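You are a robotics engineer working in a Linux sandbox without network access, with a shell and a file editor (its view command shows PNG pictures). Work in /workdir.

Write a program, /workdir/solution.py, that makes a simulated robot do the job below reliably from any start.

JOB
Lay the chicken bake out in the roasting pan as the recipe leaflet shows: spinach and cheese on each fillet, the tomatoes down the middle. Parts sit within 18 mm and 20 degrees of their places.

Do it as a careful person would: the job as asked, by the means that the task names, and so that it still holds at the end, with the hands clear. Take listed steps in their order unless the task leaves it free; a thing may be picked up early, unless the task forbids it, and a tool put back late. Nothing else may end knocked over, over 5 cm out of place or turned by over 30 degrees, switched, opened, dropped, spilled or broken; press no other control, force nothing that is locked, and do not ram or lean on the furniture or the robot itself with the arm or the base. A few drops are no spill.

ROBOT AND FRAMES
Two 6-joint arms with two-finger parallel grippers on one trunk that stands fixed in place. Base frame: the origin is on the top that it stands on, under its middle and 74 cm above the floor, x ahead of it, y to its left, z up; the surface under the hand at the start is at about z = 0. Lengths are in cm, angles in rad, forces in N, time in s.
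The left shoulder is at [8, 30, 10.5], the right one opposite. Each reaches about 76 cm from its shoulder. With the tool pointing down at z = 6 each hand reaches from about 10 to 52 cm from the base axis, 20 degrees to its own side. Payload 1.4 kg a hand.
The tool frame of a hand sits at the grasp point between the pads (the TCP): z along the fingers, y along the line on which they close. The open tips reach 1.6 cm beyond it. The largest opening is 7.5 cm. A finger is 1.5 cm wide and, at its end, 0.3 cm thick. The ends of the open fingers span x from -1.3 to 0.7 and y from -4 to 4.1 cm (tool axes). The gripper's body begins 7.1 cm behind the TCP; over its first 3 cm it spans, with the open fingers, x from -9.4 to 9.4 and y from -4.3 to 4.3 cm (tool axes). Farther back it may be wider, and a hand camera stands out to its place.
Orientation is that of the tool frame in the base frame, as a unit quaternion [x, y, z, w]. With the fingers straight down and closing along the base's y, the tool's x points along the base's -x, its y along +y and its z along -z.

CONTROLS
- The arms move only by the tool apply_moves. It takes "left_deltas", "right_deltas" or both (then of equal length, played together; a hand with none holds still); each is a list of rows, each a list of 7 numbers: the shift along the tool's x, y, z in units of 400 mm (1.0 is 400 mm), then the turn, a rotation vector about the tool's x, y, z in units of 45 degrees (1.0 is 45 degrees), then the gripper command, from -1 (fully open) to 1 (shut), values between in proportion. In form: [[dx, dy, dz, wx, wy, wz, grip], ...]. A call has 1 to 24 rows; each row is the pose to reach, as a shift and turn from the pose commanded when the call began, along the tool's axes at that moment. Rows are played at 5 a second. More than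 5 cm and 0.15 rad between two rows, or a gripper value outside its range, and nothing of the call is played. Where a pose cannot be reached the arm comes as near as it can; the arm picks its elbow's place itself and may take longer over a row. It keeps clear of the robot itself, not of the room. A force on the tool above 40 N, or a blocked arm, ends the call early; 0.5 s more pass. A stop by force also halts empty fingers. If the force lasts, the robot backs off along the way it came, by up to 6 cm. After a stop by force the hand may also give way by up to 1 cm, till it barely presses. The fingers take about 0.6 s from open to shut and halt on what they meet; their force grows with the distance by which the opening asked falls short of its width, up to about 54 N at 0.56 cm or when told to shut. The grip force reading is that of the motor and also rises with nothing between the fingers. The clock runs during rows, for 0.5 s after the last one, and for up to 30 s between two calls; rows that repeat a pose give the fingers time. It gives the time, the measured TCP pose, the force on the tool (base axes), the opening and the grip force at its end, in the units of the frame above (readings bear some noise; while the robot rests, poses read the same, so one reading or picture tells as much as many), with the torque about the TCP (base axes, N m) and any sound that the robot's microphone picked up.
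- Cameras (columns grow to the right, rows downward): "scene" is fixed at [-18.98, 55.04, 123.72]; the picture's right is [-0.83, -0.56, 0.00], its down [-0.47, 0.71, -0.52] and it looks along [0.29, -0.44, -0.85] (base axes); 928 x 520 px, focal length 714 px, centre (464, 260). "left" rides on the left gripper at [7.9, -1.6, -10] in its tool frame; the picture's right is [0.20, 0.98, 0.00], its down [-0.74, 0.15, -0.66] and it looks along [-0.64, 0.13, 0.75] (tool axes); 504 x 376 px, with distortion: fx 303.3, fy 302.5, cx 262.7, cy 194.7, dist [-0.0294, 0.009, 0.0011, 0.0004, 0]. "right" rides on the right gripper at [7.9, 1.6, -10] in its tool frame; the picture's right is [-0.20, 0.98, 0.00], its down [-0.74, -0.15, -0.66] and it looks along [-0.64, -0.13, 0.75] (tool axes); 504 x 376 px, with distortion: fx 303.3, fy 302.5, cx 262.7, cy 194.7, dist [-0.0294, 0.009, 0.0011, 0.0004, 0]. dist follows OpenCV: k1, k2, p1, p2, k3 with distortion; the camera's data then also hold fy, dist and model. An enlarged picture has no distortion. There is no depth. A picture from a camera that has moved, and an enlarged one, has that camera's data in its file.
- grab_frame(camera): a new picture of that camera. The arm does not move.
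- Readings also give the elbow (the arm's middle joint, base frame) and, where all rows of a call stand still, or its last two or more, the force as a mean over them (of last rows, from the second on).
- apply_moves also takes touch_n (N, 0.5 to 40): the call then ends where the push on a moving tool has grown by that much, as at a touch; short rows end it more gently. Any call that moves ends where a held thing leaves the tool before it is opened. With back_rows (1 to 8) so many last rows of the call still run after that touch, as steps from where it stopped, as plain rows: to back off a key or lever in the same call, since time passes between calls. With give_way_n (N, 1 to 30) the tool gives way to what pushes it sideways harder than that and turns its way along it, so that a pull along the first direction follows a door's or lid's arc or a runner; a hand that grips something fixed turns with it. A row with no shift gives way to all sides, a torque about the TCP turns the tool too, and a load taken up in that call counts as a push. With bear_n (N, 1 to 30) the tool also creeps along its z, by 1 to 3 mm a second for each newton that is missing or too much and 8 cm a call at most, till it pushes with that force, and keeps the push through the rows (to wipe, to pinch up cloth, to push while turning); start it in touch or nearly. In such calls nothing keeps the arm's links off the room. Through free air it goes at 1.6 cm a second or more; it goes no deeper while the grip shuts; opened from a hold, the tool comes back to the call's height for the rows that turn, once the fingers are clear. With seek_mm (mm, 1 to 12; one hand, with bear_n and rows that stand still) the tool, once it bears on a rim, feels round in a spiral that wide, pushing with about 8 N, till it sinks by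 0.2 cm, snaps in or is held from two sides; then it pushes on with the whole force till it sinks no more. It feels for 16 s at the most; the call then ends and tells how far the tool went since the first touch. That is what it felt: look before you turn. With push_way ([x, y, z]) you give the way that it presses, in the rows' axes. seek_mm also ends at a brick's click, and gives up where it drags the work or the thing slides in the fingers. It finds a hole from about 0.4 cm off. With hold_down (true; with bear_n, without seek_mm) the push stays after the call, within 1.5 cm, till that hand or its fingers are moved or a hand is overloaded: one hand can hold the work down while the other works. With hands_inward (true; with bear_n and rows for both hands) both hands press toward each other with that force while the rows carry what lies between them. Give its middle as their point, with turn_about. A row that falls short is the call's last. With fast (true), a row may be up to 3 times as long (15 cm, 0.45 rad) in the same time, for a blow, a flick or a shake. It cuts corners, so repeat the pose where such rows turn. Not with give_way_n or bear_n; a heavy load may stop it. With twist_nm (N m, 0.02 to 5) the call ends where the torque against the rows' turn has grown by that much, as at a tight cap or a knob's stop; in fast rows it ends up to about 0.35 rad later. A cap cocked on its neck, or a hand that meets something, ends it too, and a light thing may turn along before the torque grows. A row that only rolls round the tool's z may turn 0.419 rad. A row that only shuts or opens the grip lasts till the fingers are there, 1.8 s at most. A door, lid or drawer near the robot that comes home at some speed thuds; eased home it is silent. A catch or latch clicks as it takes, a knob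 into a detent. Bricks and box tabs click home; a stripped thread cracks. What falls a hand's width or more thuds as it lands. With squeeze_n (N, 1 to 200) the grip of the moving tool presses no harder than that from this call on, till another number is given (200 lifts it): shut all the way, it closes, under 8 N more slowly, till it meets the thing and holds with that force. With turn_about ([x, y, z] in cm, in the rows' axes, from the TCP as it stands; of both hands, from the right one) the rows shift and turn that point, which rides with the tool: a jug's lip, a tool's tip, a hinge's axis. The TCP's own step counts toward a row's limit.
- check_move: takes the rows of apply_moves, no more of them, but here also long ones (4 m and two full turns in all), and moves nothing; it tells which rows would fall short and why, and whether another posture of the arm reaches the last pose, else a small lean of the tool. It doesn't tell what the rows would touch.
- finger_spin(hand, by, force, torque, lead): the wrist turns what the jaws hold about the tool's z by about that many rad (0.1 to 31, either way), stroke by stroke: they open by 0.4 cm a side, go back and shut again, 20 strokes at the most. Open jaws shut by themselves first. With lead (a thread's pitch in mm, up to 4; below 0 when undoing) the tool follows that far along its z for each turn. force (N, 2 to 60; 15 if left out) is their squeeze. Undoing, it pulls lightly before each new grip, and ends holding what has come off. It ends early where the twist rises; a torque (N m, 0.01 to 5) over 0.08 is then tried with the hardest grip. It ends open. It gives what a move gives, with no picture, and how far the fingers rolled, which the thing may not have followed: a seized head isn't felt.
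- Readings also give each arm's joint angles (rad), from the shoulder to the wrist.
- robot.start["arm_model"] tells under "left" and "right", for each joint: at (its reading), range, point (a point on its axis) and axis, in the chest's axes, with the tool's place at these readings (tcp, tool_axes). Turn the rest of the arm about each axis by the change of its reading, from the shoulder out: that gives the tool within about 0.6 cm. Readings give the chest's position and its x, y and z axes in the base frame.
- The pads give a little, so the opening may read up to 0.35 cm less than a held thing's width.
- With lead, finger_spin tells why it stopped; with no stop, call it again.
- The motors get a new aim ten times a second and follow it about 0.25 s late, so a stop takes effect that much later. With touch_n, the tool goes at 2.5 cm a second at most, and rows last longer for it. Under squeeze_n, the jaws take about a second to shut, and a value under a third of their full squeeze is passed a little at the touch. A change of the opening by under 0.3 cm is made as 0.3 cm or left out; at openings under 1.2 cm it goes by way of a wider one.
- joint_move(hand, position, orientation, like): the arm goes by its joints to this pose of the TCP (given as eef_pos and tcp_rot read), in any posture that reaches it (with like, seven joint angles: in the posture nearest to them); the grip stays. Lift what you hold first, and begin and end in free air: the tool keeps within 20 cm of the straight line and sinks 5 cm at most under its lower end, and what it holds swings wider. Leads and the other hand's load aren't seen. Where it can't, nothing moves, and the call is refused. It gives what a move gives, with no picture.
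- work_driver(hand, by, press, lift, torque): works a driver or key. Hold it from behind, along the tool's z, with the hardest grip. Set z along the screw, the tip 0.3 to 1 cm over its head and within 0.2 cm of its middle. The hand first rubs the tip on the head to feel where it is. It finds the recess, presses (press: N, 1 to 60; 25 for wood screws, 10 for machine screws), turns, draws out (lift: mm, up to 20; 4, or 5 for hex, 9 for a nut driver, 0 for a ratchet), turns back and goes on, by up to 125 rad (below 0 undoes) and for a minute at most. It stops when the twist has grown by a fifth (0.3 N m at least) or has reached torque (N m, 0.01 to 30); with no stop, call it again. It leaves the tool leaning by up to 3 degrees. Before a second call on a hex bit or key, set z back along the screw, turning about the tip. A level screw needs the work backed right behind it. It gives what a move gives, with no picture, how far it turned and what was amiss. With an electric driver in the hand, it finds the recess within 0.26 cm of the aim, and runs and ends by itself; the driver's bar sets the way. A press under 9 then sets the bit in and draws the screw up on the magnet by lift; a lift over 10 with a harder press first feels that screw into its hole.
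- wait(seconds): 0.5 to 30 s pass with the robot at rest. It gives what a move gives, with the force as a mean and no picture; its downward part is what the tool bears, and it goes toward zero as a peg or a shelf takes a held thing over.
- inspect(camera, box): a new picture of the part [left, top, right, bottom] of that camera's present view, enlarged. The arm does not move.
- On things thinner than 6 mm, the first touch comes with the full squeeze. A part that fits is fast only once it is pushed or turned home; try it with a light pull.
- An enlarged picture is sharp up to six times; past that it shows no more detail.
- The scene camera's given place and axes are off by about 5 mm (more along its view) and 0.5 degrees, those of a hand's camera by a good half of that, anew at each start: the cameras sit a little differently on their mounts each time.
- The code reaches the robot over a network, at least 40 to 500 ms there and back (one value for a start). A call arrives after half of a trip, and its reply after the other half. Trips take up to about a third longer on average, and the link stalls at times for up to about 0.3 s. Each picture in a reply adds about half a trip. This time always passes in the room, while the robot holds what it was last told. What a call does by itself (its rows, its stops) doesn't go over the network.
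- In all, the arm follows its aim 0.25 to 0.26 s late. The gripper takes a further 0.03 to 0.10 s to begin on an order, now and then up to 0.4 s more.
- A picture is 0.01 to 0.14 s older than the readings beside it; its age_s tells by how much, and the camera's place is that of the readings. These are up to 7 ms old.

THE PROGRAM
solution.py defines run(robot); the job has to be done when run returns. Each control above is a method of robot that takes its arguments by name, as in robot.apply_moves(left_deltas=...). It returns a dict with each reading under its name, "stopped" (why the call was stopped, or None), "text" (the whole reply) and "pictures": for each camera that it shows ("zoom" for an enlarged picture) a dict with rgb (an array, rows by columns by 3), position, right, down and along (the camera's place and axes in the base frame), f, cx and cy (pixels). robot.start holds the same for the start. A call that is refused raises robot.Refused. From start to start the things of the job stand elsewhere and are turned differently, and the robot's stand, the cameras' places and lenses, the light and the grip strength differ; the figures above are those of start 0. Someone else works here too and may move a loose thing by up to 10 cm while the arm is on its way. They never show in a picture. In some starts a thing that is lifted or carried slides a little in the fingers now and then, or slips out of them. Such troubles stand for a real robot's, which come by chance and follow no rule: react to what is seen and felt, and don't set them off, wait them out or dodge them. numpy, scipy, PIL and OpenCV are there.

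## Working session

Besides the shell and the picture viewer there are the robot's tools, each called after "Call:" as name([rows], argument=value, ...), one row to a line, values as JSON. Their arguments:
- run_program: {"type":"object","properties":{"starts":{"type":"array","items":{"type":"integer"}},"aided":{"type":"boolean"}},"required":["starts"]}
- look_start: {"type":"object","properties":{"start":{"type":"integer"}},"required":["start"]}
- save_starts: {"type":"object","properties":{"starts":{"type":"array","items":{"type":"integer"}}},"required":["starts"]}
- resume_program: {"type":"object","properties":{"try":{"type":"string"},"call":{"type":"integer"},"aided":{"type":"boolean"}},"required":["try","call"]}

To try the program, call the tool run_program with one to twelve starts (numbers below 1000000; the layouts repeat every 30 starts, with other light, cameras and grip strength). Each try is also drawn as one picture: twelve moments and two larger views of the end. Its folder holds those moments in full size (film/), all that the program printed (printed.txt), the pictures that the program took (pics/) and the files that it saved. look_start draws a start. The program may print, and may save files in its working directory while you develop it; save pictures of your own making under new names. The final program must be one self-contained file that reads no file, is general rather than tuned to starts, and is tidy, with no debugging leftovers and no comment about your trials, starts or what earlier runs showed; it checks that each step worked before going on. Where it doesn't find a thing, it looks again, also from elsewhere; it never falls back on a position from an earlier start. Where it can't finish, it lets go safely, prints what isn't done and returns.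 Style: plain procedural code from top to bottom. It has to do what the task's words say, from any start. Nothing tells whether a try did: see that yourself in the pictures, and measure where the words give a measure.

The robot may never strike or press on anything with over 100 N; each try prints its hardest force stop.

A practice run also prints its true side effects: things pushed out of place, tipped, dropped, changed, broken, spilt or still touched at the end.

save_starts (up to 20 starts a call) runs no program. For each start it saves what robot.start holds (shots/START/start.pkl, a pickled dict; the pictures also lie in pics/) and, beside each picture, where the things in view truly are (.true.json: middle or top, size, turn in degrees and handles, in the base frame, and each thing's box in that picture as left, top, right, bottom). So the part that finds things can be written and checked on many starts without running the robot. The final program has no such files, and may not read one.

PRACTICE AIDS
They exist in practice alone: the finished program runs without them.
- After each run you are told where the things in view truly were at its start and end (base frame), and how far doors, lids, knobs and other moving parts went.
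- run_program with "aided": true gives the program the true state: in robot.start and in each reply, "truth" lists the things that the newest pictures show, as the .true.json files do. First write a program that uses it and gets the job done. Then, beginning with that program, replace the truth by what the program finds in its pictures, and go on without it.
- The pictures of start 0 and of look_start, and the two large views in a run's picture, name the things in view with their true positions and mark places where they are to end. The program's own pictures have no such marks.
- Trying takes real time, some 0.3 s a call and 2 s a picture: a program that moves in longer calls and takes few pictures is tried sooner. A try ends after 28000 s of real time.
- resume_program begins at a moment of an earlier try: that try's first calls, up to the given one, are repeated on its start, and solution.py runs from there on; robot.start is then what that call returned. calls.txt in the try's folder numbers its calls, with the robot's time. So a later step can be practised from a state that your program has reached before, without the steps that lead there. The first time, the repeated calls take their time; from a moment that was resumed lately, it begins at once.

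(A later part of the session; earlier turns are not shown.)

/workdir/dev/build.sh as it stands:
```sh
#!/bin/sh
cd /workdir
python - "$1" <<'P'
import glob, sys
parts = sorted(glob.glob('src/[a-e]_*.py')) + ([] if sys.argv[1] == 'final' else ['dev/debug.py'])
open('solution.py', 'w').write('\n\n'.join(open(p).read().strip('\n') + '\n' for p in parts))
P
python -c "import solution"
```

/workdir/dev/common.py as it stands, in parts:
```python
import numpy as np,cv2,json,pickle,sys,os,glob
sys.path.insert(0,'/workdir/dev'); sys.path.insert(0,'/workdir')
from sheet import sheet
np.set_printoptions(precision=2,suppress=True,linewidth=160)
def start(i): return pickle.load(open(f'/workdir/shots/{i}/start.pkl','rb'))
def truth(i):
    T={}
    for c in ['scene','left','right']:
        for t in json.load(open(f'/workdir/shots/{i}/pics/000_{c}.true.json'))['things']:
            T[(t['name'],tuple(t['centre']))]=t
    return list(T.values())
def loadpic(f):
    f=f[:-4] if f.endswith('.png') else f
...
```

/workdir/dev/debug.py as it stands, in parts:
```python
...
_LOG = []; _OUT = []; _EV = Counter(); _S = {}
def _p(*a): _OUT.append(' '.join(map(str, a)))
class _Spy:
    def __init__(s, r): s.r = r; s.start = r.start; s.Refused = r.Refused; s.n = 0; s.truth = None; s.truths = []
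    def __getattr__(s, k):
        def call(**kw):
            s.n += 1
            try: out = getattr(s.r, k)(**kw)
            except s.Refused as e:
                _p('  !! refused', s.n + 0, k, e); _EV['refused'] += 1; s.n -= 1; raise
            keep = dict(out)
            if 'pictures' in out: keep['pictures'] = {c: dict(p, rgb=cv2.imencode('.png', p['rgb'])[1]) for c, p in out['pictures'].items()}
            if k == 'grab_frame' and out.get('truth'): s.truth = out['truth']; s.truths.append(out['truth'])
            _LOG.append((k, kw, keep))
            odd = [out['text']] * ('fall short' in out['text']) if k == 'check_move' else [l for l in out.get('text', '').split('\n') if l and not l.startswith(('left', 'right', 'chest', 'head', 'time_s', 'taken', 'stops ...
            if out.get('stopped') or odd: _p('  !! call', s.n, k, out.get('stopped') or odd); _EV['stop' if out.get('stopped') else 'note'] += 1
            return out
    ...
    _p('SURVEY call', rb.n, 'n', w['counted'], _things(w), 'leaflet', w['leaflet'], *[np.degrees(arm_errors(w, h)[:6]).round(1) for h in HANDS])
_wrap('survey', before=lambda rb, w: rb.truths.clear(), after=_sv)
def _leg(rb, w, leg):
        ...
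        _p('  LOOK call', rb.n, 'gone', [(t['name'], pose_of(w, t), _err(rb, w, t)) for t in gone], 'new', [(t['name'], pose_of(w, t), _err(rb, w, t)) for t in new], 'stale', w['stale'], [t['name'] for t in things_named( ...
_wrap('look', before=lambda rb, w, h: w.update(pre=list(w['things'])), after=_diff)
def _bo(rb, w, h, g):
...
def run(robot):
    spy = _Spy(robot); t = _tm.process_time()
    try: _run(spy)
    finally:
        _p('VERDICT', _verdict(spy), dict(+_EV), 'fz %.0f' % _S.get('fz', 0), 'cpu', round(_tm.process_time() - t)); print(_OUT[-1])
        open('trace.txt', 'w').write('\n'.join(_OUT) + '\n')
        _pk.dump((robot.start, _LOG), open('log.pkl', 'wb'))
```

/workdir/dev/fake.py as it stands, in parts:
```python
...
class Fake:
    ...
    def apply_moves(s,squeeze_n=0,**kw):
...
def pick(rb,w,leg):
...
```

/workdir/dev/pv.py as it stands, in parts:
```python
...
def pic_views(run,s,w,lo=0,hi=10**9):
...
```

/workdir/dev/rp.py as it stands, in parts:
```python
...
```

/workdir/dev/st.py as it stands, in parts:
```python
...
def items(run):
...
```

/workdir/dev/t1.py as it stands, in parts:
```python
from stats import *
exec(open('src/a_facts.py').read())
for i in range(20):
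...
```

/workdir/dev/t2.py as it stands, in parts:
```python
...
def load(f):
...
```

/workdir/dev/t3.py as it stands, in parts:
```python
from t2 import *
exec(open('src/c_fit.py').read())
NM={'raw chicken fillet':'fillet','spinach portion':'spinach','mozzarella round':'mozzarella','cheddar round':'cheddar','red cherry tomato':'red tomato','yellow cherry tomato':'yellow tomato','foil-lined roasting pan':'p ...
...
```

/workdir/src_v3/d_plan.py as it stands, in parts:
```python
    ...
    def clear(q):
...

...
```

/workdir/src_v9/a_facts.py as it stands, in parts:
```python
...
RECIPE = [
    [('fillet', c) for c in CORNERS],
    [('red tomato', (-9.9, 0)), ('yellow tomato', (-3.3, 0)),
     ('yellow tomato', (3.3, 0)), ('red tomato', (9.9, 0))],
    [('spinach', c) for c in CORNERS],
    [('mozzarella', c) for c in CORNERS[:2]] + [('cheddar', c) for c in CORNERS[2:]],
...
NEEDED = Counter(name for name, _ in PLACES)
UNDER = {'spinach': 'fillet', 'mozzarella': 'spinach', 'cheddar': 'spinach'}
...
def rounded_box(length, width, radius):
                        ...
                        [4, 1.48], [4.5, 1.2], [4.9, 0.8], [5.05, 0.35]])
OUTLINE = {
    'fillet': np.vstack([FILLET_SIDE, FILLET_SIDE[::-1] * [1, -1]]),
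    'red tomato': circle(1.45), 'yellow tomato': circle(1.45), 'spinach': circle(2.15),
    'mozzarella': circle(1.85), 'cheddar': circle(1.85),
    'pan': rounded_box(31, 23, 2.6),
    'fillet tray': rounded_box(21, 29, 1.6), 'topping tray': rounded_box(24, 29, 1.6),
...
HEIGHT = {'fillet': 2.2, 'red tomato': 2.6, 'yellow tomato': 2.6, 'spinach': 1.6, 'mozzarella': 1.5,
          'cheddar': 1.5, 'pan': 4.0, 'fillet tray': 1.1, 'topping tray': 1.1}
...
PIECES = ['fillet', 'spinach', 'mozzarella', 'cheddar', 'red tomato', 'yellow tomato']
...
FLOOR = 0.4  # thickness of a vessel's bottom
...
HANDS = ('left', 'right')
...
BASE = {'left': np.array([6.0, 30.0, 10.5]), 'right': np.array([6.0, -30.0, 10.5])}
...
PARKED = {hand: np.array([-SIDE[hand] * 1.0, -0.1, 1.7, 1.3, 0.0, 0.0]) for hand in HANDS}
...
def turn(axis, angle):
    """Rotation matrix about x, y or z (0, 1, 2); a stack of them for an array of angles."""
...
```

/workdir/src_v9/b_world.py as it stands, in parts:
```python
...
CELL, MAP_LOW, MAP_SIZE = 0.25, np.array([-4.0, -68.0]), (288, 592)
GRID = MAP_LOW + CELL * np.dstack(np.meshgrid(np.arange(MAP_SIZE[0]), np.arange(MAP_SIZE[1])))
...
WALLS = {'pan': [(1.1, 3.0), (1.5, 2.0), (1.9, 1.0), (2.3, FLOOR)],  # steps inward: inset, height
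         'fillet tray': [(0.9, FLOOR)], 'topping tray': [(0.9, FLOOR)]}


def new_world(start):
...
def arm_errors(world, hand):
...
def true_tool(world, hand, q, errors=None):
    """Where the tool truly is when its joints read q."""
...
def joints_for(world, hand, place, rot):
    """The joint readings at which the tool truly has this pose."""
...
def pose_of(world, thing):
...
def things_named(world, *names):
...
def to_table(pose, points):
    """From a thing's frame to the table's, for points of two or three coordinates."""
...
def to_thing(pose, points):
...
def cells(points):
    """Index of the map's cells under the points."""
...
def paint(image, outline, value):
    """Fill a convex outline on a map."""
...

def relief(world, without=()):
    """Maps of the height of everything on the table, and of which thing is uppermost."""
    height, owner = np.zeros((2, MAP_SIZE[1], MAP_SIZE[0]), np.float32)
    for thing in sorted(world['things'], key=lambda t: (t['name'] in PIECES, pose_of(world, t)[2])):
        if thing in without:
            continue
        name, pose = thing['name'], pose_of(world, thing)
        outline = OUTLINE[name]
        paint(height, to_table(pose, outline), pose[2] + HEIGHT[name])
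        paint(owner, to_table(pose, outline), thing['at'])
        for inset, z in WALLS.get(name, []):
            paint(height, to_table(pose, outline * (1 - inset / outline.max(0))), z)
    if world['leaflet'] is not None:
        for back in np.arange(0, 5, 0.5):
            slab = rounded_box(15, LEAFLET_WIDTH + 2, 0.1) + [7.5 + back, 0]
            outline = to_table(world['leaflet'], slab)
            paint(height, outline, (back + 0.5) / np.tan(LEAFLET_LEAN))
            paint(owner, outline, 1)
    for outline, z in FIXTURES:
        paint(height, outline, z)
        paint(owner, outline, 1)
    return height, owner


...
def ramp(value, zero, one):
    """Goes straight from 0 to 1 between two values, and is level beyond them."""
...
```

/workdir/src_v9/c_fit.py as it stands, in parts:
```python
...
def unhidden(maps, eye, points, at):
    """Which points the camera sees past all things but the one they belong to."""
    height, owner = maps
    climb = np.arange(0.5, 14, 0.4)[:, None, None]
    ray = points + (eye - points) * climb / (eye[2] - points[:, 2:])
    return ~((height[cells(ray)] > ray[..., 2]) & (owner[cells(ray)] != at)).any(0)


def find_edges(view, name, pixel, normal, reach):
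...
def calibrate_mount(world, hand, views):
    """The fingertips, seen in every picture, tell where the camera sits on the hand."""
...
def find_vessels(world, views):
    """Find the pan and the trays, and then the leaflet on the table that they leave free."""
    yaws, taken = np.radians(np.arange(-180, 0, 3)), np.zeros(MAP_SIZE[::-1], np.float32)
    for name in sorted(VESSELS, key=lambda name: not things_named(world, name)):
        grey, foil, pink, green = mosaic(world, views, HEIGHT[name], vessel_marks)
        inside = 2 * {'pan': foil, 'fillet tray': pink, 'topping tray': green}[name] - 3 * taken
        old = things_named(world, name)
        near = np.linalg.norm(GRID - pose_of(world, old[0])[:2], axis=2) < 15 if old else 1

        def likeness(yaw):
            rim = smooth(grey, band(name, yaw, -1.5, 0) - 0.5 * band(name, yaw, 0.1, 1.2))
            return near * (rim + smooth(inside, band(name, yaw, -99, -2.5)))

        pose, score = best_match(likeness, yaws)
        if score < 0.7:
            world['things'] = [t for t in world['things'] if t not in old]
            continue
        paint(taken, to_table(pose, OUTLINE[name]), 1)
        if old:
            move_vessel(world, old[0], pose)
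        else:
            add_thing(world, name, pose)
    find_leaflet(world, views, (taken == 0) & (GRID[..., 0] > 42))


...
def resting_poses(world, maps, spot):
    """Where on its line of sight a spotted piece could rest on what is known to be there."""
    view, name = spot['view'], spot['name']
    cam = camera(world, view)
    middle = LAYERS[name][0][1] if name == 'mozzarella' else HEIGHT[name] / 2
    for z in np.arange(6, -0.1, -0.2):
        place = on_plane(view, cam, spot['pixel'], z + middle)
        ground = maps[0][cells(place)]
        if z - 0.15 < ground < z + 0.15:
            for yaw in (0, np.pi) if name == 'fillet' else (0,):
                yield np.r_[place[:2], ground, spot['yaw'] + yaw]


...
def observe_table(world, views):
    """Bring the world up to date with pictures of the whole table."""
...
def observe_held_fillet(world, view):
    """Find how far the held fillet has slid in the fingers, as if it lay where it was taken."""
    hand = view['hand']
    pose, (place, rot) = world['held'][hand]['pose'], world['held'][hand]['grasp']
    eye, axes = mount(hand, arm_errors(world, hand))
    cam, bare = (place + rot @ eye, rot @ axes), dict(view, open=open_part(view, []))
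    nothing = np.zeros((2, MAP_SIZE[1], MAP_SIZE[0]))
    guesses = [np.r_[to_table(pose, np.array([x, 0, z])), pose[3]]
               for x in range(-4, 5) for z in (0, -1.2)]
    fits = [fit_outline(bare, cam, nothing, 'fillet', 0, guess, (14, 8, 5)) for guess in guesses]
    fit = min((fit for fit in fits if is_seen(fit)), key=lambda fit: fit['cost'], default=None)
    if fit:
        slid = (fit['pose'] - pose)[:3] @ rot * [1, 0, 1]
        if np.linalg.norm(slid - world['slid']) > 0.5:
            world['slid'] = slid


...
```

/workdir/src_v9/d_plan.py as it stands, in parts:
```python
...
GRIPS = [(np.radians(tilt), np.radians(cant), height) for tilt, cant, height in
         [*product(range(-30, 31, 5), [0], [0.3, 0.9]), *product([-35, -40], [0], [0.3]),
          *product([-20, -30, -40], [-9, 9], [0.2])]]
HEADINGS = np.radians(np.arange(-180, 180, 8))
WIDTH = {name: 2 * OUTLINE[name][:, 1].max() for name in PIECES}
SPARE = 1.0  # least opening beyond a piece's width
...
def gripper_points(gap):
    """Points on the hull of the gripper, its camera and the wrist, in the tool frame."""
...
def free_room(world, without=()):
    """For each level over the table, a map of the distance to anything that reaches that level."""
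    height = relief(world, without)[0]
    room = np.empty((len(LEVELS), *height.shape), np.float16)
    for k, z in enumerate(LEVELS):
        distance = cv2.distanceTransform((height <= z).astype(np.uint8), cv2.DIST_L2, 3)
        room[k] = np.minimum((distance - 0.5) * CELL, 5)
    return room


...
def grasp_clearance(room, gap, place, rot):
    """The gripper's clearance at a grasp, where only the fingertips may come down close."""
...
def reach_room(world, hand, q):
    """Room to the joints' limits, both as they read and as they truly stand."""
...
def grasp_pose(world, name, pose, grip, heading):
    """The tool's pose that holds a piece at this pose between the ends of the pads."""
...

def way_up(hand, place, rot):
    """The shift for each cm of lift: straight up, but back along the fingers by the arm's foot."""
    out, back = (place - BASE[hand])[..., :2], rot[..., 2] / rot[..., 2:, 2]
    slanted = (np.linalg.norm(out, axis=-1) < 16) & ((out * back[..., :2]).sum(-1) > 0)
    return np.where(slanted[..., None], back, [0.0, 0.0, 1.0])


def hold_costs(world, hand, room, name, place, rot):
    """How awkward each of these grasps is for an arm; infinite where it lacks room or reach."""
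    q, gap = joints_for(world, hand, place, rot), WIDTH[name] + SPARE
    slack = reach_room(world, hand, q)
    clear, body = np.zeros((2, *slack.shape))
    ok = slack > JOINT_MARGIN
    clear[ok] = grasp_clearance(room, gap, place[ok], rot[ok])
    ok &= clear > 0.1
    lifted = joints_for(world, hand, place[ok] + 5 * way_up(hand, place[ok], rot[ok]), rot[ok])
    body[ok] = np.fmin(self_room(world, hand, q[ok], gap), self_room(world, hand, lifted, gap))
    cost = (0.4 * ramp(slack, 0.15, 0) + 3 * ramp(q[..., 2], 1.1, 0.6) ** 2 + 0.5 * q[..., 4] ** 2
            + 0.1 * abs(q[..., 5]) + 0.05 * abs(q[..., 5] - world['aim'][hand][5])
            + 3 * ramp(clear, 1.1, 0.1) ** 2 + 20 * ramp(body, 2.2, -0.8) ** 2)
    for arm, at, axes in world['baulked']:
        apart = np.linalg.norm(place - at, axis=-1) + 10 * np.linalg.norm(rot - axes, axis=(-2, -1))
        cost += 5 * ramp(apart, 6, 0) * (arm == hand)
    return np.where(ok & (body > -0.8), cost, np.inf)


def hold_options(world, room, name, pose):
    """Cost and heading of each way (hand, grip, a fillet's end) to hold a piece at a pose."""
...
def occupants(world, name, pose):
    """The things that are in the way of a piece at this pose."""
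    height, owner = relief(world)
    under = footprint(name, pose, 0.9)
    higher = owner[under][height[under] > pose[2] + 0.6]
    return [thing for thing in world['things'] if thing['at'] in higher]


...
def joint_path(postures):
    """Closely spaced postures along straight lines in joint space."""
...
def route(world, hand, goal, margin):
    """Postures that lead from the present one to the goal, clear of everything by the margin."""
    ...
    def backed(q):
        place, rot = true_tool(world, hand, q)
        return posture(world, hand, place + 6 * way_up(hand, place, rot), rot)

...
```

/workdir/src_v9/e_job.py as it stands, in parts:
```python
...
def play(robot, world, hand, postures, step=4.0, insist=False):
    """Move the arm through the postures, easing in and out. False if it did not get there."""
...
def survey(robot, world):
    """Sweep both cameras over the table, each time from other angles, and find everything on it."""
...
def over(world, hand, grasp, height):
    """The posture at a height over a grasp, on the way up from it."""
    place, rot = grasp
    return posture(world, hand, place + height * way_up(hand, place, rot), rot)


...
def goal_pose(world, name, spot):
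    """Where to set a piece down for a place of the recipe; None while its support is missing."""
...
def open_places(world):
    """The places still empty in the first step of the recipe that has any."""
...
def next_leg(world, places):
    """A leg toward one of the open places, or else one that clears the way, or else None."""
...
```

```bash
cd /workdir/dev && cat > r25.py <<'E'
from pv import *
s=start(25);w=new_world(s)
ns=sorted(int(os.path.basename(f).split('_')[0]) for f in glob.glob('/workdir/runs/023_start25/pics/*t.png'))
print(ns)
V=list(pic_views('023_start25',s,w,1,ns[1+44]-0 if 0 else 10**9)) if 0 else None
E
python r25.py
```

```text
[0, 0, 9, 14, 18, 23, 30, 34, 39, 43, 48, 52, 62, 68, 73, 78, 84, 88, 94, 99, 103, 108, 114, 118, 128, 132, 137, 141, 148, 153, 158, 163, 167, 171, 182, 186, 190, 195, 199, 205, 209, 213, 219, 223, 228, 233, 240, 248, 263, 269, 286, 291, 300, 313, 319, 333, 337, 346, 362, 368, 385, 391, 399, 414, 422, 435, 439, 449, 463, 470, 486, 492, 502, 515, 522, 535, 540, 544, 553, 576, 582, 595, 599, 609, 623, 625, 639, 643, 647, 651, 658, 662, 668, 672, 676, 680, 689, 693, 697, 701, 706, 710, 715, 719, 723, 727, 731, 735, 748, 752, 756, 760, 766, 770, 775, 779, 783, 787, 797, 801, 805, 809, 813, 818, 822, 826, 830, 834, 838, 843, 851, 860, 872, 879, 892, 897, 906, 918, 924, 937, 946, 950, 954, 958, 965, 969, 974, 979, 983, 987, 996, 1000, 1004, 1008, 1012, 1016, 1020, 1024, 1028, 1032, 1036, 1040, 1048, 1052, 1058, 1062, 1069, 1073, 1077, 1081, 1085, 1089, 1098, 1102, 1106, 1110, 1116, 1120, 1124, 1128, 1132, 1136, 1140, 1144, 1153, 1157, 1161, 1165, 1172, 1176, 1180, 1184, 1188, 1192, 1200, 1204, 1208, 1212, 1216, 1221, 1225, 1230, 1234, 1238, 1242, 1246, 1256, 1260, 1264, 1269, 1276, 1281, 1285, 1289, 1294, 1298, 1306, 1310, 1314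, 1318, 1323, 1327, 1331, 1335, 1339, 1344, 1348, 1352, 1363, 1367, 1371, 1375, 1381, 1386, 1390, 1394, 1398, 1403, 1411, 1415, 1419, 1423, 1427, 1431, 1435, 1440, 1444, 1448, 1452, 1456, 1464, 1468, 1472, 1476, 1483, 1488, 1492, 1497, 1501, 1505, 1513, 1517, 1522, 1526, 1530, 1534, 1538, 1542, 1546, 1550, 1554, 1558, 1566, 1570, 1574, 1578, 1585, 1589, 1593, 1597, 1601, 1605, 1613, 1617, 1621, 1625, 1629, 1633, 1637, 1641, 1645, 1649, 1653, 1658, 1668, 1672, 1676, 1681, 1688, 1692, 1697, 1701, 1706, 1710, 1718, 1722, 1726, 1731, 1735, 1740, 1745, 1749, 1753, 1757, 1761, 1766]
```

```bash
cd /workdir/dev && cat > r25.py <<'E'
from pv import *
s=start(25);w=new_world(s);R='023_start25'
def show(w): print('; '.join('%s %.1f %.1f %.1f (%d/%d)'%(t['name'][:6],*pose_of(w,t)[:3],t['seen'],t['missed']) for t in w['things']),w['leaflet'])
V=list(pic_views(R,s,w,1,228));print(len(V))
for h in HANDS: calibrate_mount(w,h,[v for v in V if v['hand']==h])
observe_table(w,V);show(w)
V=list(pic_views(R,s,w,639,843));print(len(V));observe_table(w,V);show(w)
pickle.dump(w,open('/tmp/w25a.pkl','wb'))
V=list(pic_views(R,s,w,946,1144));print(len(V));observe_table(w,V);show(w)
pickle.dump(w,open('/tmp/w25b.pkl','wb'))
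E
time python r25.py; cd ..; python - <<'E'
import cv2,glob,os,numpy as np
d='runs/023_start25/pics/'
ns=['872_right','879_right','892_right','897_right','906_right','918_right','924_right','937_right']
ims=[]
for n in ns:
    im=cv2.imread(d+n+'.png');cv2.putText(im,n,(5,20),0,0.7,(0,255,255),2);ims.append(im)
g=np.vstack([np.hstack(ims[i:i+4]) for i in range(0,8,4)])
cv2.imwrite('/tmp/a.png',g)
E
```

```text
43
pan 38.3 7.7 -0.0 (17/0); fillet 33.8 37.3 -0.1 (13/0); toppin 37.3 -22.6 -0.0 (17/0); fillet 41.1 33.5 0.4 (9/0); fillet 40.2 42.4 0.4 (9/0); fillet 26.6 41.0 0.4 (7/0); fillet 27.5 32.1 0.5 (8/0); spinac 47.3 -15.4 0.4 (7/0); spinac 33.9 -15.5 0.4 (11/0); spinac 40.7 -15.5 0.4 (10/0); spinac 27.2 -15.5 0.4 (9/0); mozzar 47.3 -22.8 0.4 (11/0); mozzar 40.6 -22.8 0.4 (10/0); chedda 33.5 -21.9 0.4 (9/0); chedda 19.1 -20.2 0.1 (8/0); red to 35.5 -27.9 0.4 (7/0); red to 27.2 -29.9 0.4 (7/0); yellow 40.7 -29.8 0.4 (8/0); yellow 49.7 -31.9 0.4 (4/0) [ 67.75 -38.     0.     0.  ]
44
pan 38.3 7.7 0.0 (12/0); fillet 33.8 37.3 -0.1 (15/0); toppin 37.3 -22.6 -0.1 (16/0); spinac 47.3 -15.4 0.4 (7/0); spinac 33.9 -15.4 0.4 (11/0); spinac 40.6 -15.4 0.4 (11/0); spinac 27.3 -15.5 0.4 (9/0); mozzar 47.3 -22.8 0.4 (7/0); mozzar 40.6 -22.8 0.4 (9/0); chedda 33.5 -21.9 0.4 (8/0); chedda 19.1 -20.2 0.1 (4/0); red to 27.2 -29.9 0.4 (3/0); fillet 32.5 14.1 0.5 (12/0); fillet 43.9 1.4 0.4 (8/0); fillet 32.9 1.3 0.5 (14/0); fillet 43.7 14.2 0.4 (12/0); red to 38.1 17.7 0.3 (11/0); yellow 38.3 11.5 0.4 (10/0); yellow 47.5 -7.9 0.0 (6/0) [53.    8.25  0.    0.  ]
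44
pan 38.3 7.7 0.0 (14/0); fillet 33.8 37.3 -0.1 (17/0); toppin 37.3 -22.6 -0.1 (15/0); spinac 33.9 -15.5 0.4 (9/0); spinac 40.6 -15.4 0.4 (10/0); spinac 27.2 -15.5 0.5 (9/0); mozzar 47.3 -22.8 0.3 (7/0); mozzar 40.6 -22.8 0.4 (10/0); chedda 33.4 -21.9 0.5 (9/0); chedda 19.0 -20.2 0.1 (7/0); fillet 32.4 14.1 0.5 (11/0); fillet 43.9 1.3 0.5 (11/0); fillet 32.9 1.3 0.5 (13/0); fillet 43.7 14.3 0.4 (9/0); red to 38.1 17.7 0.3 (12/0); yellow 38.3 11.4 0.4 (11/0); yellow 47.5 -7.9 0.1 (5/1); spinac 29.8 -27.9 0.4 (7/0); red to 38.5 -2.1 0.4 (15/0) [53.  9.  0.  0.]
real	1m33.698s
user	1m43.475s
sys	0m0.922s
```

```bash
cd /workdir && grep -ho "leaflet \[[^]]*\]" runs/022_*/trace.txt runs/019_*/trace.txt runs/018_*/trace.txt | tr '\n' ' '; cd dev; cat > p25.py <<'E'
from rp import *
np.set_printoptions(precision=2,suppress=True,linewidth=200)
w=pickle.load(open('/tmp/w25b.pkl','rb'));w['aim']=dict(PARKED)
t=[t for t in things_named(w,'yellow tomato') if pose_of(w,t)[1]<-5][0];p=pose_of(w,t);print(p, np.degrees(arm_errors(w,'right')[:6]))
room=free_room(w,[t]);name=t['name']
for tilt in range(-50,51,5):
  for height in (0.3,0.9):
    place,rot=grasp_pose(w,name,p,(np.radians(tilt),0,height),HEADINGS)
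    cl=grasp_clearance(room,WIDTH[name]+SPARE,place,rot)
    sl={h:reach_room(w,h,joints_for(w,h,place,rot)) for h in HANDS}
    if cl.max()>0: print(tilt,height,[(int(np.degrees(HEADINGS[k])),round(cl[k],2),round(sl['right'][k],2),round(sl['left'][k],2)) for k in np.nonzero(cl>0)[0]])
E
python p25.py
```

```text
leaflet [53.  -6.5  0.   0. ] leaflet [53.   -6.75  0.    0.  ] leaflet [53.25 -6.25  0.    0.  ] leaflet [53.25 -6.5   0.    0.  ] leaflet [53.25 -6.5   0.    0.  ] leaflet [52.75 -6.    0.    0.  ] leaflet [53.   -6.25  0.    0.  ] leaflet [53.   -6.25  0.    0.  ] leaflet [52.75 -6.5   0.    0.  ] leaflet [53.25 -6.25  0.    0.  ] leaflet [53.   -6.25  0.    0.  ] leaflet [54.25 14.5   0.    0.  ] leaflet [54.   14.25  0.    0.03] leaflet [54.   14.25  0.    0.  ] leaflet [53.25  5.    0.    0.  ] leaflet [53.   4.5  0.   0. ] leaflet [54.25 27.25  0.    0.  ] leaflet [53.75 27.5   0.    0.  ] leaflet [54.5   6.25  0.    0.  ] leaflet [54.25  6.25  0.    0.  ] leaflet [54. -4.  0.  0.] leaflet [54.   -3.75  0.    0.  ] leaflet [54.5  2.   0.   0. ] leaflet [54.   1.5  0.   0. ] leaflet [54.25  1.5   0.    0.  ] leaflet [67.75 46.75  0.    0.  ] leaflet [54.    3.75  0.    0.  ] leaflet [52.75 13.75  0.    0.  ] leaflet [52.75 13.75  0.    0.  ] leaflet [53.75  6.    0.    0.  ] leaflet [53.75  6.    0.    0.  ] leaflet [67.75 46.75  0.    0.  ] leaflet [52.75  3.25  0.    0.  ] leaflet [53.5 -6.5  0.   0. ] leaflet [53.  -6.5  0.   0. ] leaflet [53.25 -6.75  0.    0.  ] leaflet [53.   23.25  0.    0.  ] leaflet [52.75 23.25  0.    0.  ] [47.54 -7.91  0.06  0.  ] [-0.18  0.44 -1.47 -1.55 -2.17  1.46]
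```

View /workdir/runs/023_start25/film/11_2009s.png

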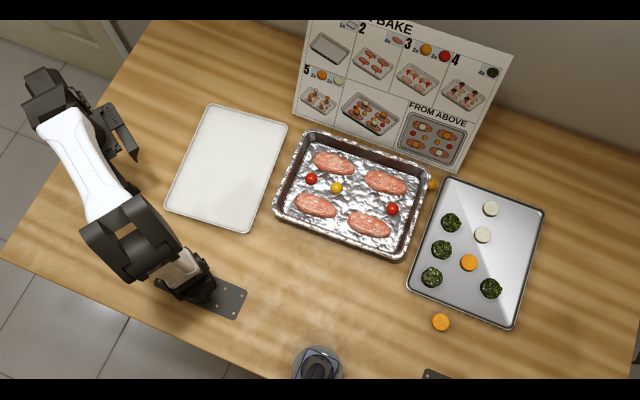

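```bash
cd /workdir
python - <<'E'
import re
def sub(f,a,b,n=1):
    s=open(f).read(); assert s.count(a)>=1,(f,a); 
    assert n==0 or s.count(a)==n,(f,a,s.count(a)); open(f,'w').write(s.replace(a,b))
B,C,D,J='src/b_world.py','src/c_fit.py','src/d_plan.py','src/e_job.py'
sub(B,"""         'fillet tray': [(0.9, FLOOR)], 'topping tray': [(0.9, FLOOR)]}
""","""         'fillet tray': [(0.9, FLOOR)], 'topping tray': [(0.9, FLOOR)]}
OVERHANG = [(0, 2.9), (0.6, 2.0), (0.9, 1.0), (1.2, 0)]  # the pan's rim: inset, free height below
""")
s=open(B).read()
a=s.index('def relief(');b=s.index("    if world['leaflet'] is not None:")
s=s[:a]+'''def relief(world, without=()):
    """Maps of the height of everything, of which thing is uppermost, and of the gap below that."""
    vessels, pieces = np.zeros((2, 3, MAP_SIZE[1], MAP_SIZE[0]), np.float32)
    for thing in sorted(world['things'], key=lambda thing: pose_of(world, thing)[2]):
        if thing in without:
            continue
        name, pose = thing['name'], pose_of(world, thing)
        height, owner, below = pieces if name in PIECES else vessels
        outline = OUTLINE[name]
        paint(height, to_table(pose, outline), pose[2] + HEIGHT[name])
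        paint(owner, to_table(pose, outline), thing['at'])
        for image, steps in ((height, WALLS.get(name, [])), (below, OVERHANG * (name == 'pan'))):
            for inset, z in steps:
                paint(image, to_table(pose, outline * (1 - inset / outline.max(0))), z)
    height, owner, below = np.where(pieces[0] > vessels[0], pieces, vessels)
'''+s[b:]
s=s.replace("""        paint(owner, outline, 1)
    return height, owner
""","""        paint(owner, outline, 1)
    return height, owner, below
""")
open(B,'w').write(s)
sub(C,"""    height, owner = maps
    climb = np.arange(0.5, 14, 0.4)[:, None, None]
    ray = points + (eye - points) * climb / (eye[2] - points[:, 2:])
    return ~((height[cells(ray)] > ray[..., 2]) & (owner[cells(ray)] != at)).any(0)
""","""    climb = np.arange(0.5, 14, 0.4)[:, None, None]
    ray = points + (eye - points) * climb / (eye[2] - points[:, 2:])
    height, owner, below = (image[cells(ray)] for image in maps)
    return ~((height > ray[..., 2]) & (below < ray[..., 2]) & (owner != at)).any(0)
""")
sub(C,"    height, owner = maps\n","    height, owner, _ = maps\n")
sub(C,"nothing = np.zeros((2, MAP","nothing = np.zeros((3, MAP")
sub(C,"(taken == 0) & (GRID[..., 0] > 42))","(taken == 0) & (abs(GRID[..., 0] - 52) < 10))")
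sub(D,"""    \"\"\"For each level over the table, a map of the distance to anything that reaches that level.\"\"\"
    height = relief(world, without)[0]
""","""    \"\"\"For each level over the table, a map of the distance to anything at that level.\"\"\"
    height, _, below = relief(world, without)
""")
sub(D,"""        distance = cv2.distanceTransform((height <= z).astype(np.uint8), cv2.DIST_L2, 3)
""","""        free = (height <= z) | (below > z)
        distance = cv2.distanceTransform(free.astype(np.uint8), cv2.DIST_L2, 3)
""")
sub(D,"    height, owner = relief(world)\n","    height, owner, _ = relief(world)\n")
s=open(D).read()
a=s.index('def way_up(');b=s.index('def hold_costs(')
s=s[:a]+'''def way_up(world, hand, place, rot):
    """The shift for each cm of lift from a grasp.

    It is straight up, but back along the fingers by the arm's foot, and out from under a pan's rim.
    """
    out, back = (place - BASE[hand])[..., :2], rot[..., 2] / rot[..., 2:, 2]
    slanted = (np.linalg.norm(out, axis=-1) < 16) & ((out * back[..., :2]).sum(-1) > 0)
    way = np.where(slanted[..., None], back, [0.0, 0.0, 1.0])
    for pan in things_named(world, 'pan'):
        pose = pose_of(world, pan)
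        local = to_thing(pose, (place + rot[..., 2])[..., :2])
        core = OUTLINE['pan'].max(0) - PAN_CORNER
        out = (local - np.clip(local, -core, core)) @ turn(2, pose[3])[:2, :2].T
        beyond = np.linalg.norm(out, axis=-1, keepdims=True) - PAN_CORNER
        way[..., :2] += (beyond > -0.5) * 0.85 * ramp(beyond, 2.6, 0.6) * out / (beyond + 2.601)
    return way


'''+s[b:]
s=s.replace("""    lifted = joints_for(world, hand, place[ok] + 5 * way_up(hand, place[ok], rot[ok]), rot[ok])
""","""    lifted = place[ok] + 5 * way_up(world, hand, place[ok], rot[ok])
    lifted = joints_for(world, hand, lifted, rot[ok])
""").replace("6 * way_up(hand, place, rot)","6 * way_up(world, hand, place, rot)")
s=s.replace("""        beyond = np.linalg.norm(out, axis=-1, keepdims=True) - PAN_CORNER
        way[..., :2] += (beyond > -0.5) * 0.85 * ramp(beyond, 2.6, 0.6) * out / (beyond + 2.601)
""","""        beyond = np.linalg.norm(out, axis=-1, keepdims=True) - PAN_CORNER
        slope = 0.85 * ramp(beyond, 2.6, 0.6) * (beyond > -0.5)
        way[..., :2] += slope * out / (PAN_CORNER + np.maximum(beyond, 0))
""")
open(D,'w').write(s)
sub(J,"height * way_up(hand, place, rot)","height * way_up(world, hand, place, rot)")
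A='src/a_facts.py'
sub(A,"rounded_box(31, 23, 2.6)","rounded_box(31, 23, PAN_CORNER)")
sub(A,"OUTLINE = {\n","PAN_CORNER = 2.6  # radius\nOUTLINE = {\n")
E
grep -n "relief(\|way_up(" src/*.py; sh dev/build.sh final; cd dev; python p25.py; cat >> p25.py <<'E'
leg=next_leg(w,open_places(w));print(leg and (leg['piece']['name'],leg['to'],leg['hand'],np.degrees(GRIPS[leg['way'][1]]),leg['place']))
w=pickle.load(open('/tmp/w25a.pkl','rb'));w['aim']=dict(PARKED)
leg=next_leg(w,[('yellow tomato',(3.3,0))]);print(leg and (leg['piece']['name'],leg['to'],leg['hand'],np.degrees(GRIPS[leg['way'][1]]),leg['place']))
E
python p25.py | tail -2
```

```text
src/b_world.py:150:def relief(world, without=()):
src/c_fit.py:343:    sightings, maps = [], relief(world)
src/c_fit.py:365:        maps = relief(world)
src/c_fit.py:371:    maps, sightings = relief(world), []
src/c_fit.py:426:    maps, fits = relief(world), []
src/d_plan.py:35:    height, _, below = relief(world, without)
src/d_plan.py:90:def way_up(world, hand, place, rot):
src/d_plan.py:117:    lifted = place[ok] + 5 * way_up(world, hand, place[ok], rot[ok])
src/d_plan.py:159:    height, owner, _ = relief(world)
src/d_plan.py:167:    height = relief(world)[0]
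src/d_plan.py:270:        return posture(world, hand, place + 6 * way_up(world, hand, place, rot), rot)
src/e_job.py:181:    return posture(world, hand, place + height * way_up(world, hand, place, rot), rot)
src/e_job.py:235:    drop = (points[:, 2] - relief(world)[0][cells(points)]).min()
[47.54 -7.91  0.06  0.  ] [-0.18  0.44 -1.47 -1.55 -2.17  1.46]
-40 0.3 [(-84, np.float64(0.11), np.float64(0.41), np.float64(-9.0))]
-40 0.9 [(-84, np.float64(0.11), np.float64(0.41), np.float64(-9.0)), (-76, np.float64(0.11), np.float64(0.37), np.float64(-9.0))]
-35 0.3 [(-92, np.float64(0.11), np.float64(0.21), np.float64(-9.0)), (-84, np.float64(0.35), np.float64(0.39), np.float64(-9.0)), (-76, np.float64(0.35), np.float64(0.39), np.float64(-9.0))]
-35 0.9 [(-92, np.float64(0.11), np.float64(0.21), np.float64(-9.0)), (-84, np.float64(0.35), np.float64(0.39), np.float64(-9.0)), (-76, np.float64(0.59), np.float64(0.37), np.float64(-9.0)), (-68, np.float64(0.22), np.float64(0.15), np.float64(-9.0))]
-30 0.3 [(-92, np.float64(0.11), np.float64(0.2), np.float64(-9.0)), (-84, np.float64(0.35), np.float64(0.37), np.float64(-9.0)), (-76, np.float64(0.35), np.float64(0.38), np.float64(-9.0)), (-68, np.float64(0.11), np.float64(0.19), np.float64(-9.0))]
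-30 0.9 [(-92, np.float64(0.11), np.float64(0.2), np.float64(-9.0)), (-84, np.float64(0.35), np.float64(0.37), np.float64(-9.0)), (-76, np.float64(0.46), np.float64(0.36), np.float64(-9.0)), (-68, np.float64(0.11), np.float64(0.17), np.float64(-9.0))]
-25 0.3 [(-92, np.float64(0.11), np.float64(0.18), np.float64(-9.0)), (-84, np.float64(0.35), np.float64(0.34), np.float64(-9.0)), (-76, np.float64(0.59), np.float64(0.36), np.float64(-9.0)), (-68, np.float64(0.11), np.float64(0.2), np.float64(-9.0))]
-25 0.9 [(-92, np.float64(0.11), np.float64(0.18), np.float64(-9.0)), (-84, np.float64(0.35), np.float64(0.34), np.float64(-9.0)), (-76, np.float64(0.46), np.float64(0.34), np.float64(-9.0))]
-20 0.3 [(-92, np.float64(0.11), np.float64(0.17), np.float64(-9.0)), (-84, np.float64(0.35), np.float64(0.32), np.float64(-9.0)), (-76, np.float64(0.46), np.float64(0.34), np.float64(-9.0)), (-68, np.float64(0.11), np.float64(0.21), np.float64(-9.0))]
-20 0.9 [(-84, np.float64(0.35), np.float64(0.32), np.float64(-9.0)), (-76, np.float64(0.22), np.float64(0.32), np.float64(-9.0))]
-15 0.3 [(-92, np.float64(0.11), np.float64(0.14), np.float64(-9.0)), (-84, np.float64(0.35), np.float64(0.3), np.float64(-9.0)), (-76, np.float64(0.22), np.float64(0.32), np.float64(-9.0))]
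-15 0.9 [(-84, np.float64(0.11), np.float64(0.3), np.float64(-9.0))]
-10 0.3 [(-84, np.float64(0.35), np.float64(0.27), np.float64(-9.0)), (-76, np.float64(0.11), np.float64(0.29), np.float64(-9.0))]
-10 0.9 [(-84, np.float64(0.11), np.float64(0.27), np.float64(-9.0))]
-5 0.3 [(-84, np.float64(0.11), np.float64(0.24), np.float64(-9.0))]
40 0.3 [(100, np.float64(0.11), np.float64(0.46), np.float64(-9.0))]
45 0.9 [(100, np.float64(0.11), np.float64(0.46), np.float64(-9.0))]
('yellow tomato', array([38.36,  4.45,  0.4 , -1.54]), 'right', array([-10.  ,   0.  ,  17.19]), ('yellow tomato', (3.3, 0)))
('yellow tomato', array([38.36,  4.45,  0.4 , -1.54]), 'right', array([-10.  ,   0.  ,  17.19]), ('yellow tomato', (3.3, 0)))
```

```bash
cd /workdir && python - <<'E'
def sub(f,a,b,n=1):
    s=open(f).read(); assert s.count(a)==n,(f,a,s.count(a)); open(f,'w').write(s.replace(a,b))
sub('src/b_world.py',"[(0, 2.9), (0.6, 2.0), (0.9, 1.0), (1.2, 0)]","[(0, 2.5), (0.6, 1.9), (0.9, 1.0), (1.2, 0)]")
sub('src/c_fit.py',"""        ground = maps[0][cells(place)]
""","""        ground = maps[0][cells(place)] * (maps[2][cells(place)] < z + middle)
""")
G='dev/debug.py'
sub(G,"            _LOG.append((k, kw, keep))\n","            _log((k, kw, keep))\n")
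sub(G,"def _p(*a): _OUT.append(' '.join(map(str, a)))\n","""def _p(*a):
    _OUT.append(' '.join(map(str, a))); open('trace.txt', 'a').write(_OUT[-1] + '\\n')
def _log(e):
    with open('log.stream', 'ab') as f: _pk.dump(e, f)
def _snap(tag, rb, w): _log(('world', {'tag': tag, 'n': rb.n}, dict(w, reply={k: v for k, v in w['reply'].items() if k != 'pictures'})))
""")
sub(G,"before=lambda rb, w: rb.truths.clear(), after=_sv)","before=lambda rb, w: (rb.truths.clear(), _snap('survey', rb, w)), after=_sv)")
sub(G,"before=lambda rb, w, h: w.update(pre=list(w['things'])), after=_diff)","before=lambda rb, w, h: (w.update(pre=list(w['things'])), _snap('look', rb, w)), after=_diff)")
sub(G,"    spy = _Spy(robot); t = _tm.process_time()\n","    spy = _Spy(robot); t = _tm.process_time(); _log(robot.start)\n")
sub(G,"""        open('trace.txt', 'w').write('\\n'.join(_OUT) + '\\n')
        _pk.dump((robot.start, _LOG), open('log.pkl', 'wb'))""","")
sub('dev/build.sh',"['dev/debug.py'])","['dev/debug.py']) + (['dev/' + sys.argv[1] + '.py'] if sys.argv[1] not in ('', 'final') else [])")
E
cat > dev/stress.py <<'E'
# ======== stress test: pieces are let go of on purpose along the way
_P = {'fillet': 0.45, 'spinach': 0.35, 'mozzarella': 0.35, 'cheddar': 0.35}
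_put_down, _move_freely = put_down, move_freely
def put_down(rb, w, leg):
    rng = _S.setdefault('rng', np.random.default_rng(int(rb.start['pictures']['left']['rgb'].sum())))
    t = leg['piece']; _S['drop'] = not t.get('dropped') and rng.random() < _P.get(t['name'], 0.4) and _EV['drop'] < 7 and np.linalg.norm(leg['to'][:2] - leg['from'][0][:2]) > 14
    t['dropped'] = t.get('dropped') or _S['drop']
    _put_down(rb, w, leg)
def move_freely(rb, w, h, goal):
    if _S.get('drop') and w['held'][h]:
        _S['drop'] = False; _EV['drop'] += 1
        path = joint_path([w['aim'][h], *route(w, h, goal, 1.5)]); P = true_tool(w, h, path)[0]
        d = np.r_[0, np.cumsum(np.linalg.norm(np.diff(P[:, :2], axis=0), axis=1))]
        k = min(np.searchsorted(d, _S['rng'].uniform(0.15, 1.0) * d[-1]), len(d) - 1)
        play(rb, w, h, [*path[10:k:10], path[k]])
        rb.apply_moves(**{h + '_deltas': [[0, 0, 0, 0, 0, 0, -0.9]] * 4})
        w['reply'] = rb.apply_moves(**{h + '_deltas': [[0, 0, 0, 0, 0, 0, 1]] * 5})
        _p('  DROP call', rb.n, w['held'][h]['name'], P[k], 'pan frame', to_thing(pose_of(w, things_named(w, 'pan')[0]), P[k]))
        return False
    return _move_freely(rb, w, h, goal)
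def lay_out(rb, w):
    skipped = set()
    for _ in range(80):
        if w['stale']: survey(rb, w)
        open_places(w)
        steps = [[p for p in step if p not in w['passed'] and p not in skipped and (p[0] not in UNDER or (UNDER[p[0]], p[1]) not in skipped or skipped.add(p))] for step in RECIPE]
        places = next((s for s in steps if s), [])
        leg = next_leg(w, places)
        if leg:
            if pick(rb, w, leg): put_down(rb, w, leg)
        elif w['idle'] >= 1:
            if not places: return
            _p('STUCK call', rb.n, places, 'lacking', dict(NEEDED - Counter(t['name'] for t in w['things']))); _snap('stuck', rb, w); _EV['stuck'] += 1
            skipped |= set(places)
        else: w['stale'] = True
E
cat >> dev/rp.py <<'E'
def stream(d):
    f=open(f'/workdir/runs/{d}/log.stream','rb')
    while True:
        try: yield pickle.load(f)
        except EOFError: return
E
cat > dev/resume.py <<'E'
# ======== resuming: the arms' home posture is the one of a start
_nw = new_world
def new_world(start):
    w = _nw(start)
    w['home'] = {'left': np.array([-.005, .435, 1.272, 1.429, .011, -.012]), 'right': np.array([.003, .433, 1.272, 1.429, -.009, .012])}
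    w['adrift'] = dict.fromkeys(HANDS, True); w['gap'] = {h: start[h + '_finger_gap'] for h in HANDS}
    return w
E
sh dev/build.sh final; cd dev; python p25.py | tail -2; python fake.py 3 | tail -1; cd ..; sh dev/build.sh resume; sed -n 786,798p runs/023_start25/calls.txt
```

```text
('yellow tomato', array([38.36,  4.45,  0.4 , -1.54]), 'right', array([-10.  ,   0.  ,  17.19]), ('yellow tomato', (3.3, 0)))
('yellow tomato', array([38.36,  4.45,  0.4 , -1.54]), 'right', array([-10.  ,   0.  ,  17.19]), ('yellow tomato', (3.3, 0)))
3 undone [] fff*ff*fryyrssssmmcc moves 398 t 989 short 0 self 3.2 bias 0.8 pitch 1 bad [] cpu 34
786 892.0 s wait
787 892.1 s grab_frame
788 892.3 s check_move
789 894.3 s apply_moves
790 895.4 s wait
791 895.5 s grab_frame
792 895.7 s check_move
793 899.0 s apply_moves
794 899.1 s check_move
795 902.5 s apply_moves
796 932.6 s check_move
797 936.2 s apply_moves
798 937.3 s wait
```

```bash
cd /workdir/dev && cat > p25b.py <<'E'
from rp import *
np.set_printoptions(precision=2,suppress=True,linewidth=200)
w=pickle.load(open('/tmp/w25b.pkl','rb'));w['aim']=dict(PARKED)
t=[t for t in things_named(w,'yellow tomato') if pose_of(w,t)[1]<-5][0];p=pose_of(w,t);pan=pose_of(w,things_named(w,'pan')[0]);print(to_thing(pan,p[:3]))
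room=free_room(w,[t]);name=t['name'];c,hd=hold_options(w,room,name,p)
g=goal_pose(w,name,(3.3,0));c2,hd2=hold_options(w,room,name,g)
for k in np.nonzero(np.isfinite(c[1,:,0]))[0]:
    P,R=grasp_pose(w,name,p,GRIPS[k],hd[1,k,0]);pts=to_thing(pan,gripper_points(3.9)@R.T+P)
    m=(pts[:,2]>2.8)&(pts[:,2]<4.6)&(abs(pts[:,1])<10)
    print(np.degrees(GRIPS[k][:2]),GRIPS[k][2],'hd %.0f cost %.1f leave %.1f clear %.2f'%(np.degrees(hd[1,k,0]),c[1,k,0],c2[1,k,0],grasp_clearance(room,3.9,P,R)),'u at rim %.2f'%(pts[m,0].min()-15.5),way_up(w,'right',P,R))
E
python p25b.py
```

```text
[15.92  8.82  0.06]
[-30.   0.] 0.3 hd -76 cost 3.1 leave inf clear 0.35 u at rim 0.91 [ 0.02 -0.85  1.  ]
[-30.   0.] 0.9 hd -76 cost 5.1 leave inf clear 0.11 u at rim 0.59 [ 0.02 -0.85  1.  ]
[-25.   0.] 0.3 hd -76 cost 1.9 leave inf clear 0.59 u at rim 0.78 [ 0.02 -0.85  1.  ]
[-25.   0.] 0.9 hd -84 cost 4.8 leave 4.8 clear 0.11 u at rim 0.23 [ 0.02 -0.85  1.  ]
[-20.   0.] 0.3 hd -76 cost 2.0 leave inf clear 0.46 u at rim 0.65 [ 0.02 -0.85  1.  ]
[-20.   0.] 0.9 hd -84 cost 4.5 leave 3.3 clear 0.11 u at rim 0.15 [ 0.02 -0.85  1.  ]
[-15.   0.] 0.3 hd -84 cost 2.2 leave inf clear 0.35 u at rim 0.24 [ 0.02 -0.85  1.  ]
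[-15.   0.] 0.9 hd -84 cost 4.2 leave 1.6 clear 0.11 u at rim 0.24 [ 0.02 -0.85  1.  ]
[-10.   0.] 0.3 hd -84 cost 3.3 leave 2.2 clear 0.11 u at rim 0.23 [ 0.02 -0.85  1.  ]
[-10.   0.] 0.9 hd -84 cost 4.1 leave 1.5 clear 0.11 u at rim 0.12 [ 0.02 -0.85  1.  ]
[-35.   0.] 0.3 hd -76 cost 3.6 leave inf clear 0.35 u at rim 1.04 [ 0.02 -0.85  1.  ]
[-40.   0.] 0.3 hd -84 cost 5.4 leave inf clear 0.11 u at rim 0.90 [ 0.02 -0.85  1.  ]
[-20.  -9.] 0.2 hd -84 cost 7.1 leave inf clear 0.11 u at rim 0.18 [ 0.02 -0.85  1.  ]
[-20.   9.] 0.2 hd -84 cost 5.6 leave 5.7 clear 0.35 u at rim 0.62 [ 0.02 -0.85  1.  ]
[-30.  -9.] 0.2 hd -76 cost 7.4 leave inf clear 0.35 u at rim 0.55 [ 0.02 -0.85  1.  ]
[-30.   9.] 0.2 hd -84 cost 6.3 leave inf clear 0.35 u at rim 0.65 [ 0.02 -0.85  1.  ]
```

```bash
cd /workdir && echo "del RECIPE[2:]" >> dev/resume.py && sh dev/build.sh resume && tail -3 solution.py
```

```text
    w['adrift'] = dict.fromkeys(HANDS, True); w['gap'] = {h: start[h + '_finger_gap'] for h in HANDS}
    return w
del RECIPE[2:]
```

Call:
resume_program(try="023_start25", call=795, aided=true)

```text
start 25: the program ran to its end; ended at 1527 s after 538 calls; force stops 0; side effects: none; picture: runs/025_start25/film.png
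truly, at the start (base frame, cm): foil-lined roasting pan middle [38.3, 7.7, 2.0], turned -89.0 degrees; raw chicken fillet middle [40.3, 42.3, 1.5], turned 1.0 degrees; spinach portion middle [47.3, -15.3, 1.2], turned -90.0 degrees; mozzarella round middle [47.3, -22.7, 1.2], turned -90.0 degrees; red cherry tomato middle [35.4, -27.7, 1.7], turned 120.0 degrees; raw chicken fillet middle [41.2, 33.3, 1.5], turned -171.0 degrees; spinach portion middle [40.6, -15.3, 1.2], turned -40.0 degrees; cheddar round middle [33.4, -21.7, 1.2], turned 76.0 degrees; yellow cherry tomato middle [49.6, -31.8, 1.7], turned 36.0 degrees; spinach portion middle [33.9, -15.3, 1.2], turned 10.0 degrees; cheddar round middle [19.1, -20.0, 0.8], turned -90.0 degrees; yellow cherry tomato middle [40.6, -29.7, 1.7], turned -90.0 degrees; raw chicken fillet middle [27.6, 32.1, 1.5], turned -179.0 degrees; spinach portion middle [27.2, -15.3, 1.2], turned 60.0 degrees; mozzarella round middle [40.6, -22.7, 1.2], turned -90.0 degrees; red cherry tomato middle [27.2, -29.7, 1.7], turned -90.0 degrees
truly, at the end (base frame, cm): foil-lined roasting pan middle [38.3, 7.8, 2.0], turned -88.0 degrees; raw chicken fillet middle [32.9, 1.3, 1.5], turned -88.0 degrees; spinach portion middle [47.3, -15.3, 1.2], turned -90.0 degrees; mozzarella round middle [47.3, -22.7, 1.2], turned -90.0 degrees; red cherry tomato middle [38.1, 17.7, 1.7], turned 160.0 degrees; raw chicken fillet middle [32.5, 14.2, 1.5], turned -88.0 degrees; spinach portion middle [40.6, -15.3, 1.2], turned -40.0 degrees; cheddar round middle [33.4, -21.7, 1.2], turned 76.0 degrees; yellow cherry tomato middle [38.8, 4.3, 1.8], turned 4.0 degrees; raw chicken fillet middle [43.7, 14.3, 1.5], turned -86.0 degrees; spinach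 portion middle [33.9, -15.3, 1.2], turned 10.0 degrees; cheddar round middle [19.1, -20.0, 0.8], turned -90.0 degrees; yellow cherry tomato middle [38.3, 11.5, 1.7], turned 119.0 degrees; raw chicken fillet middle [43.9, 1.4, 1.5], turned -88.0 degrees; spinach portion middle [27.2, -15.3, 1.2], turned 60.0 degrees; mozzarella round middle [40.6, -22.7, 1.2], turned -90.0 degrees
Not done: spinach at (-6.5, 5.5), spinach at (6.5, -5.5), spinach at (6.5, 5.5), spinach at (-6.5, -5.5), mozzarella at (-6.5, 5.5), mozzarella at (6.5, -5.5), cheddar at (6.5, 5.5), cheddar at (-6.5, -5.5)
VERDICT ['spinach (-6.5, 5.5) off 30.0 0', 'spinach (6.5, -5.5) off 16.6 0', 'spinach (6.5, 5.5) off 17.3 0', 'spinach (-6.5, -5.5) off 29.5 0', 'mozzarella (-6.5, 5.5) off 37.5 0', 'mozzarella (6.5, -5.5) off 25.3 0', 'cheddar (6.5, 5.5) off 25.8 0', 'cheddar (-6.5, -5.5) off 36.0 0'] worst 0.8 cm 2 deg {'adrift': 2, 'survey': 2, 'leg': 2} fz 3 cpu 85
```

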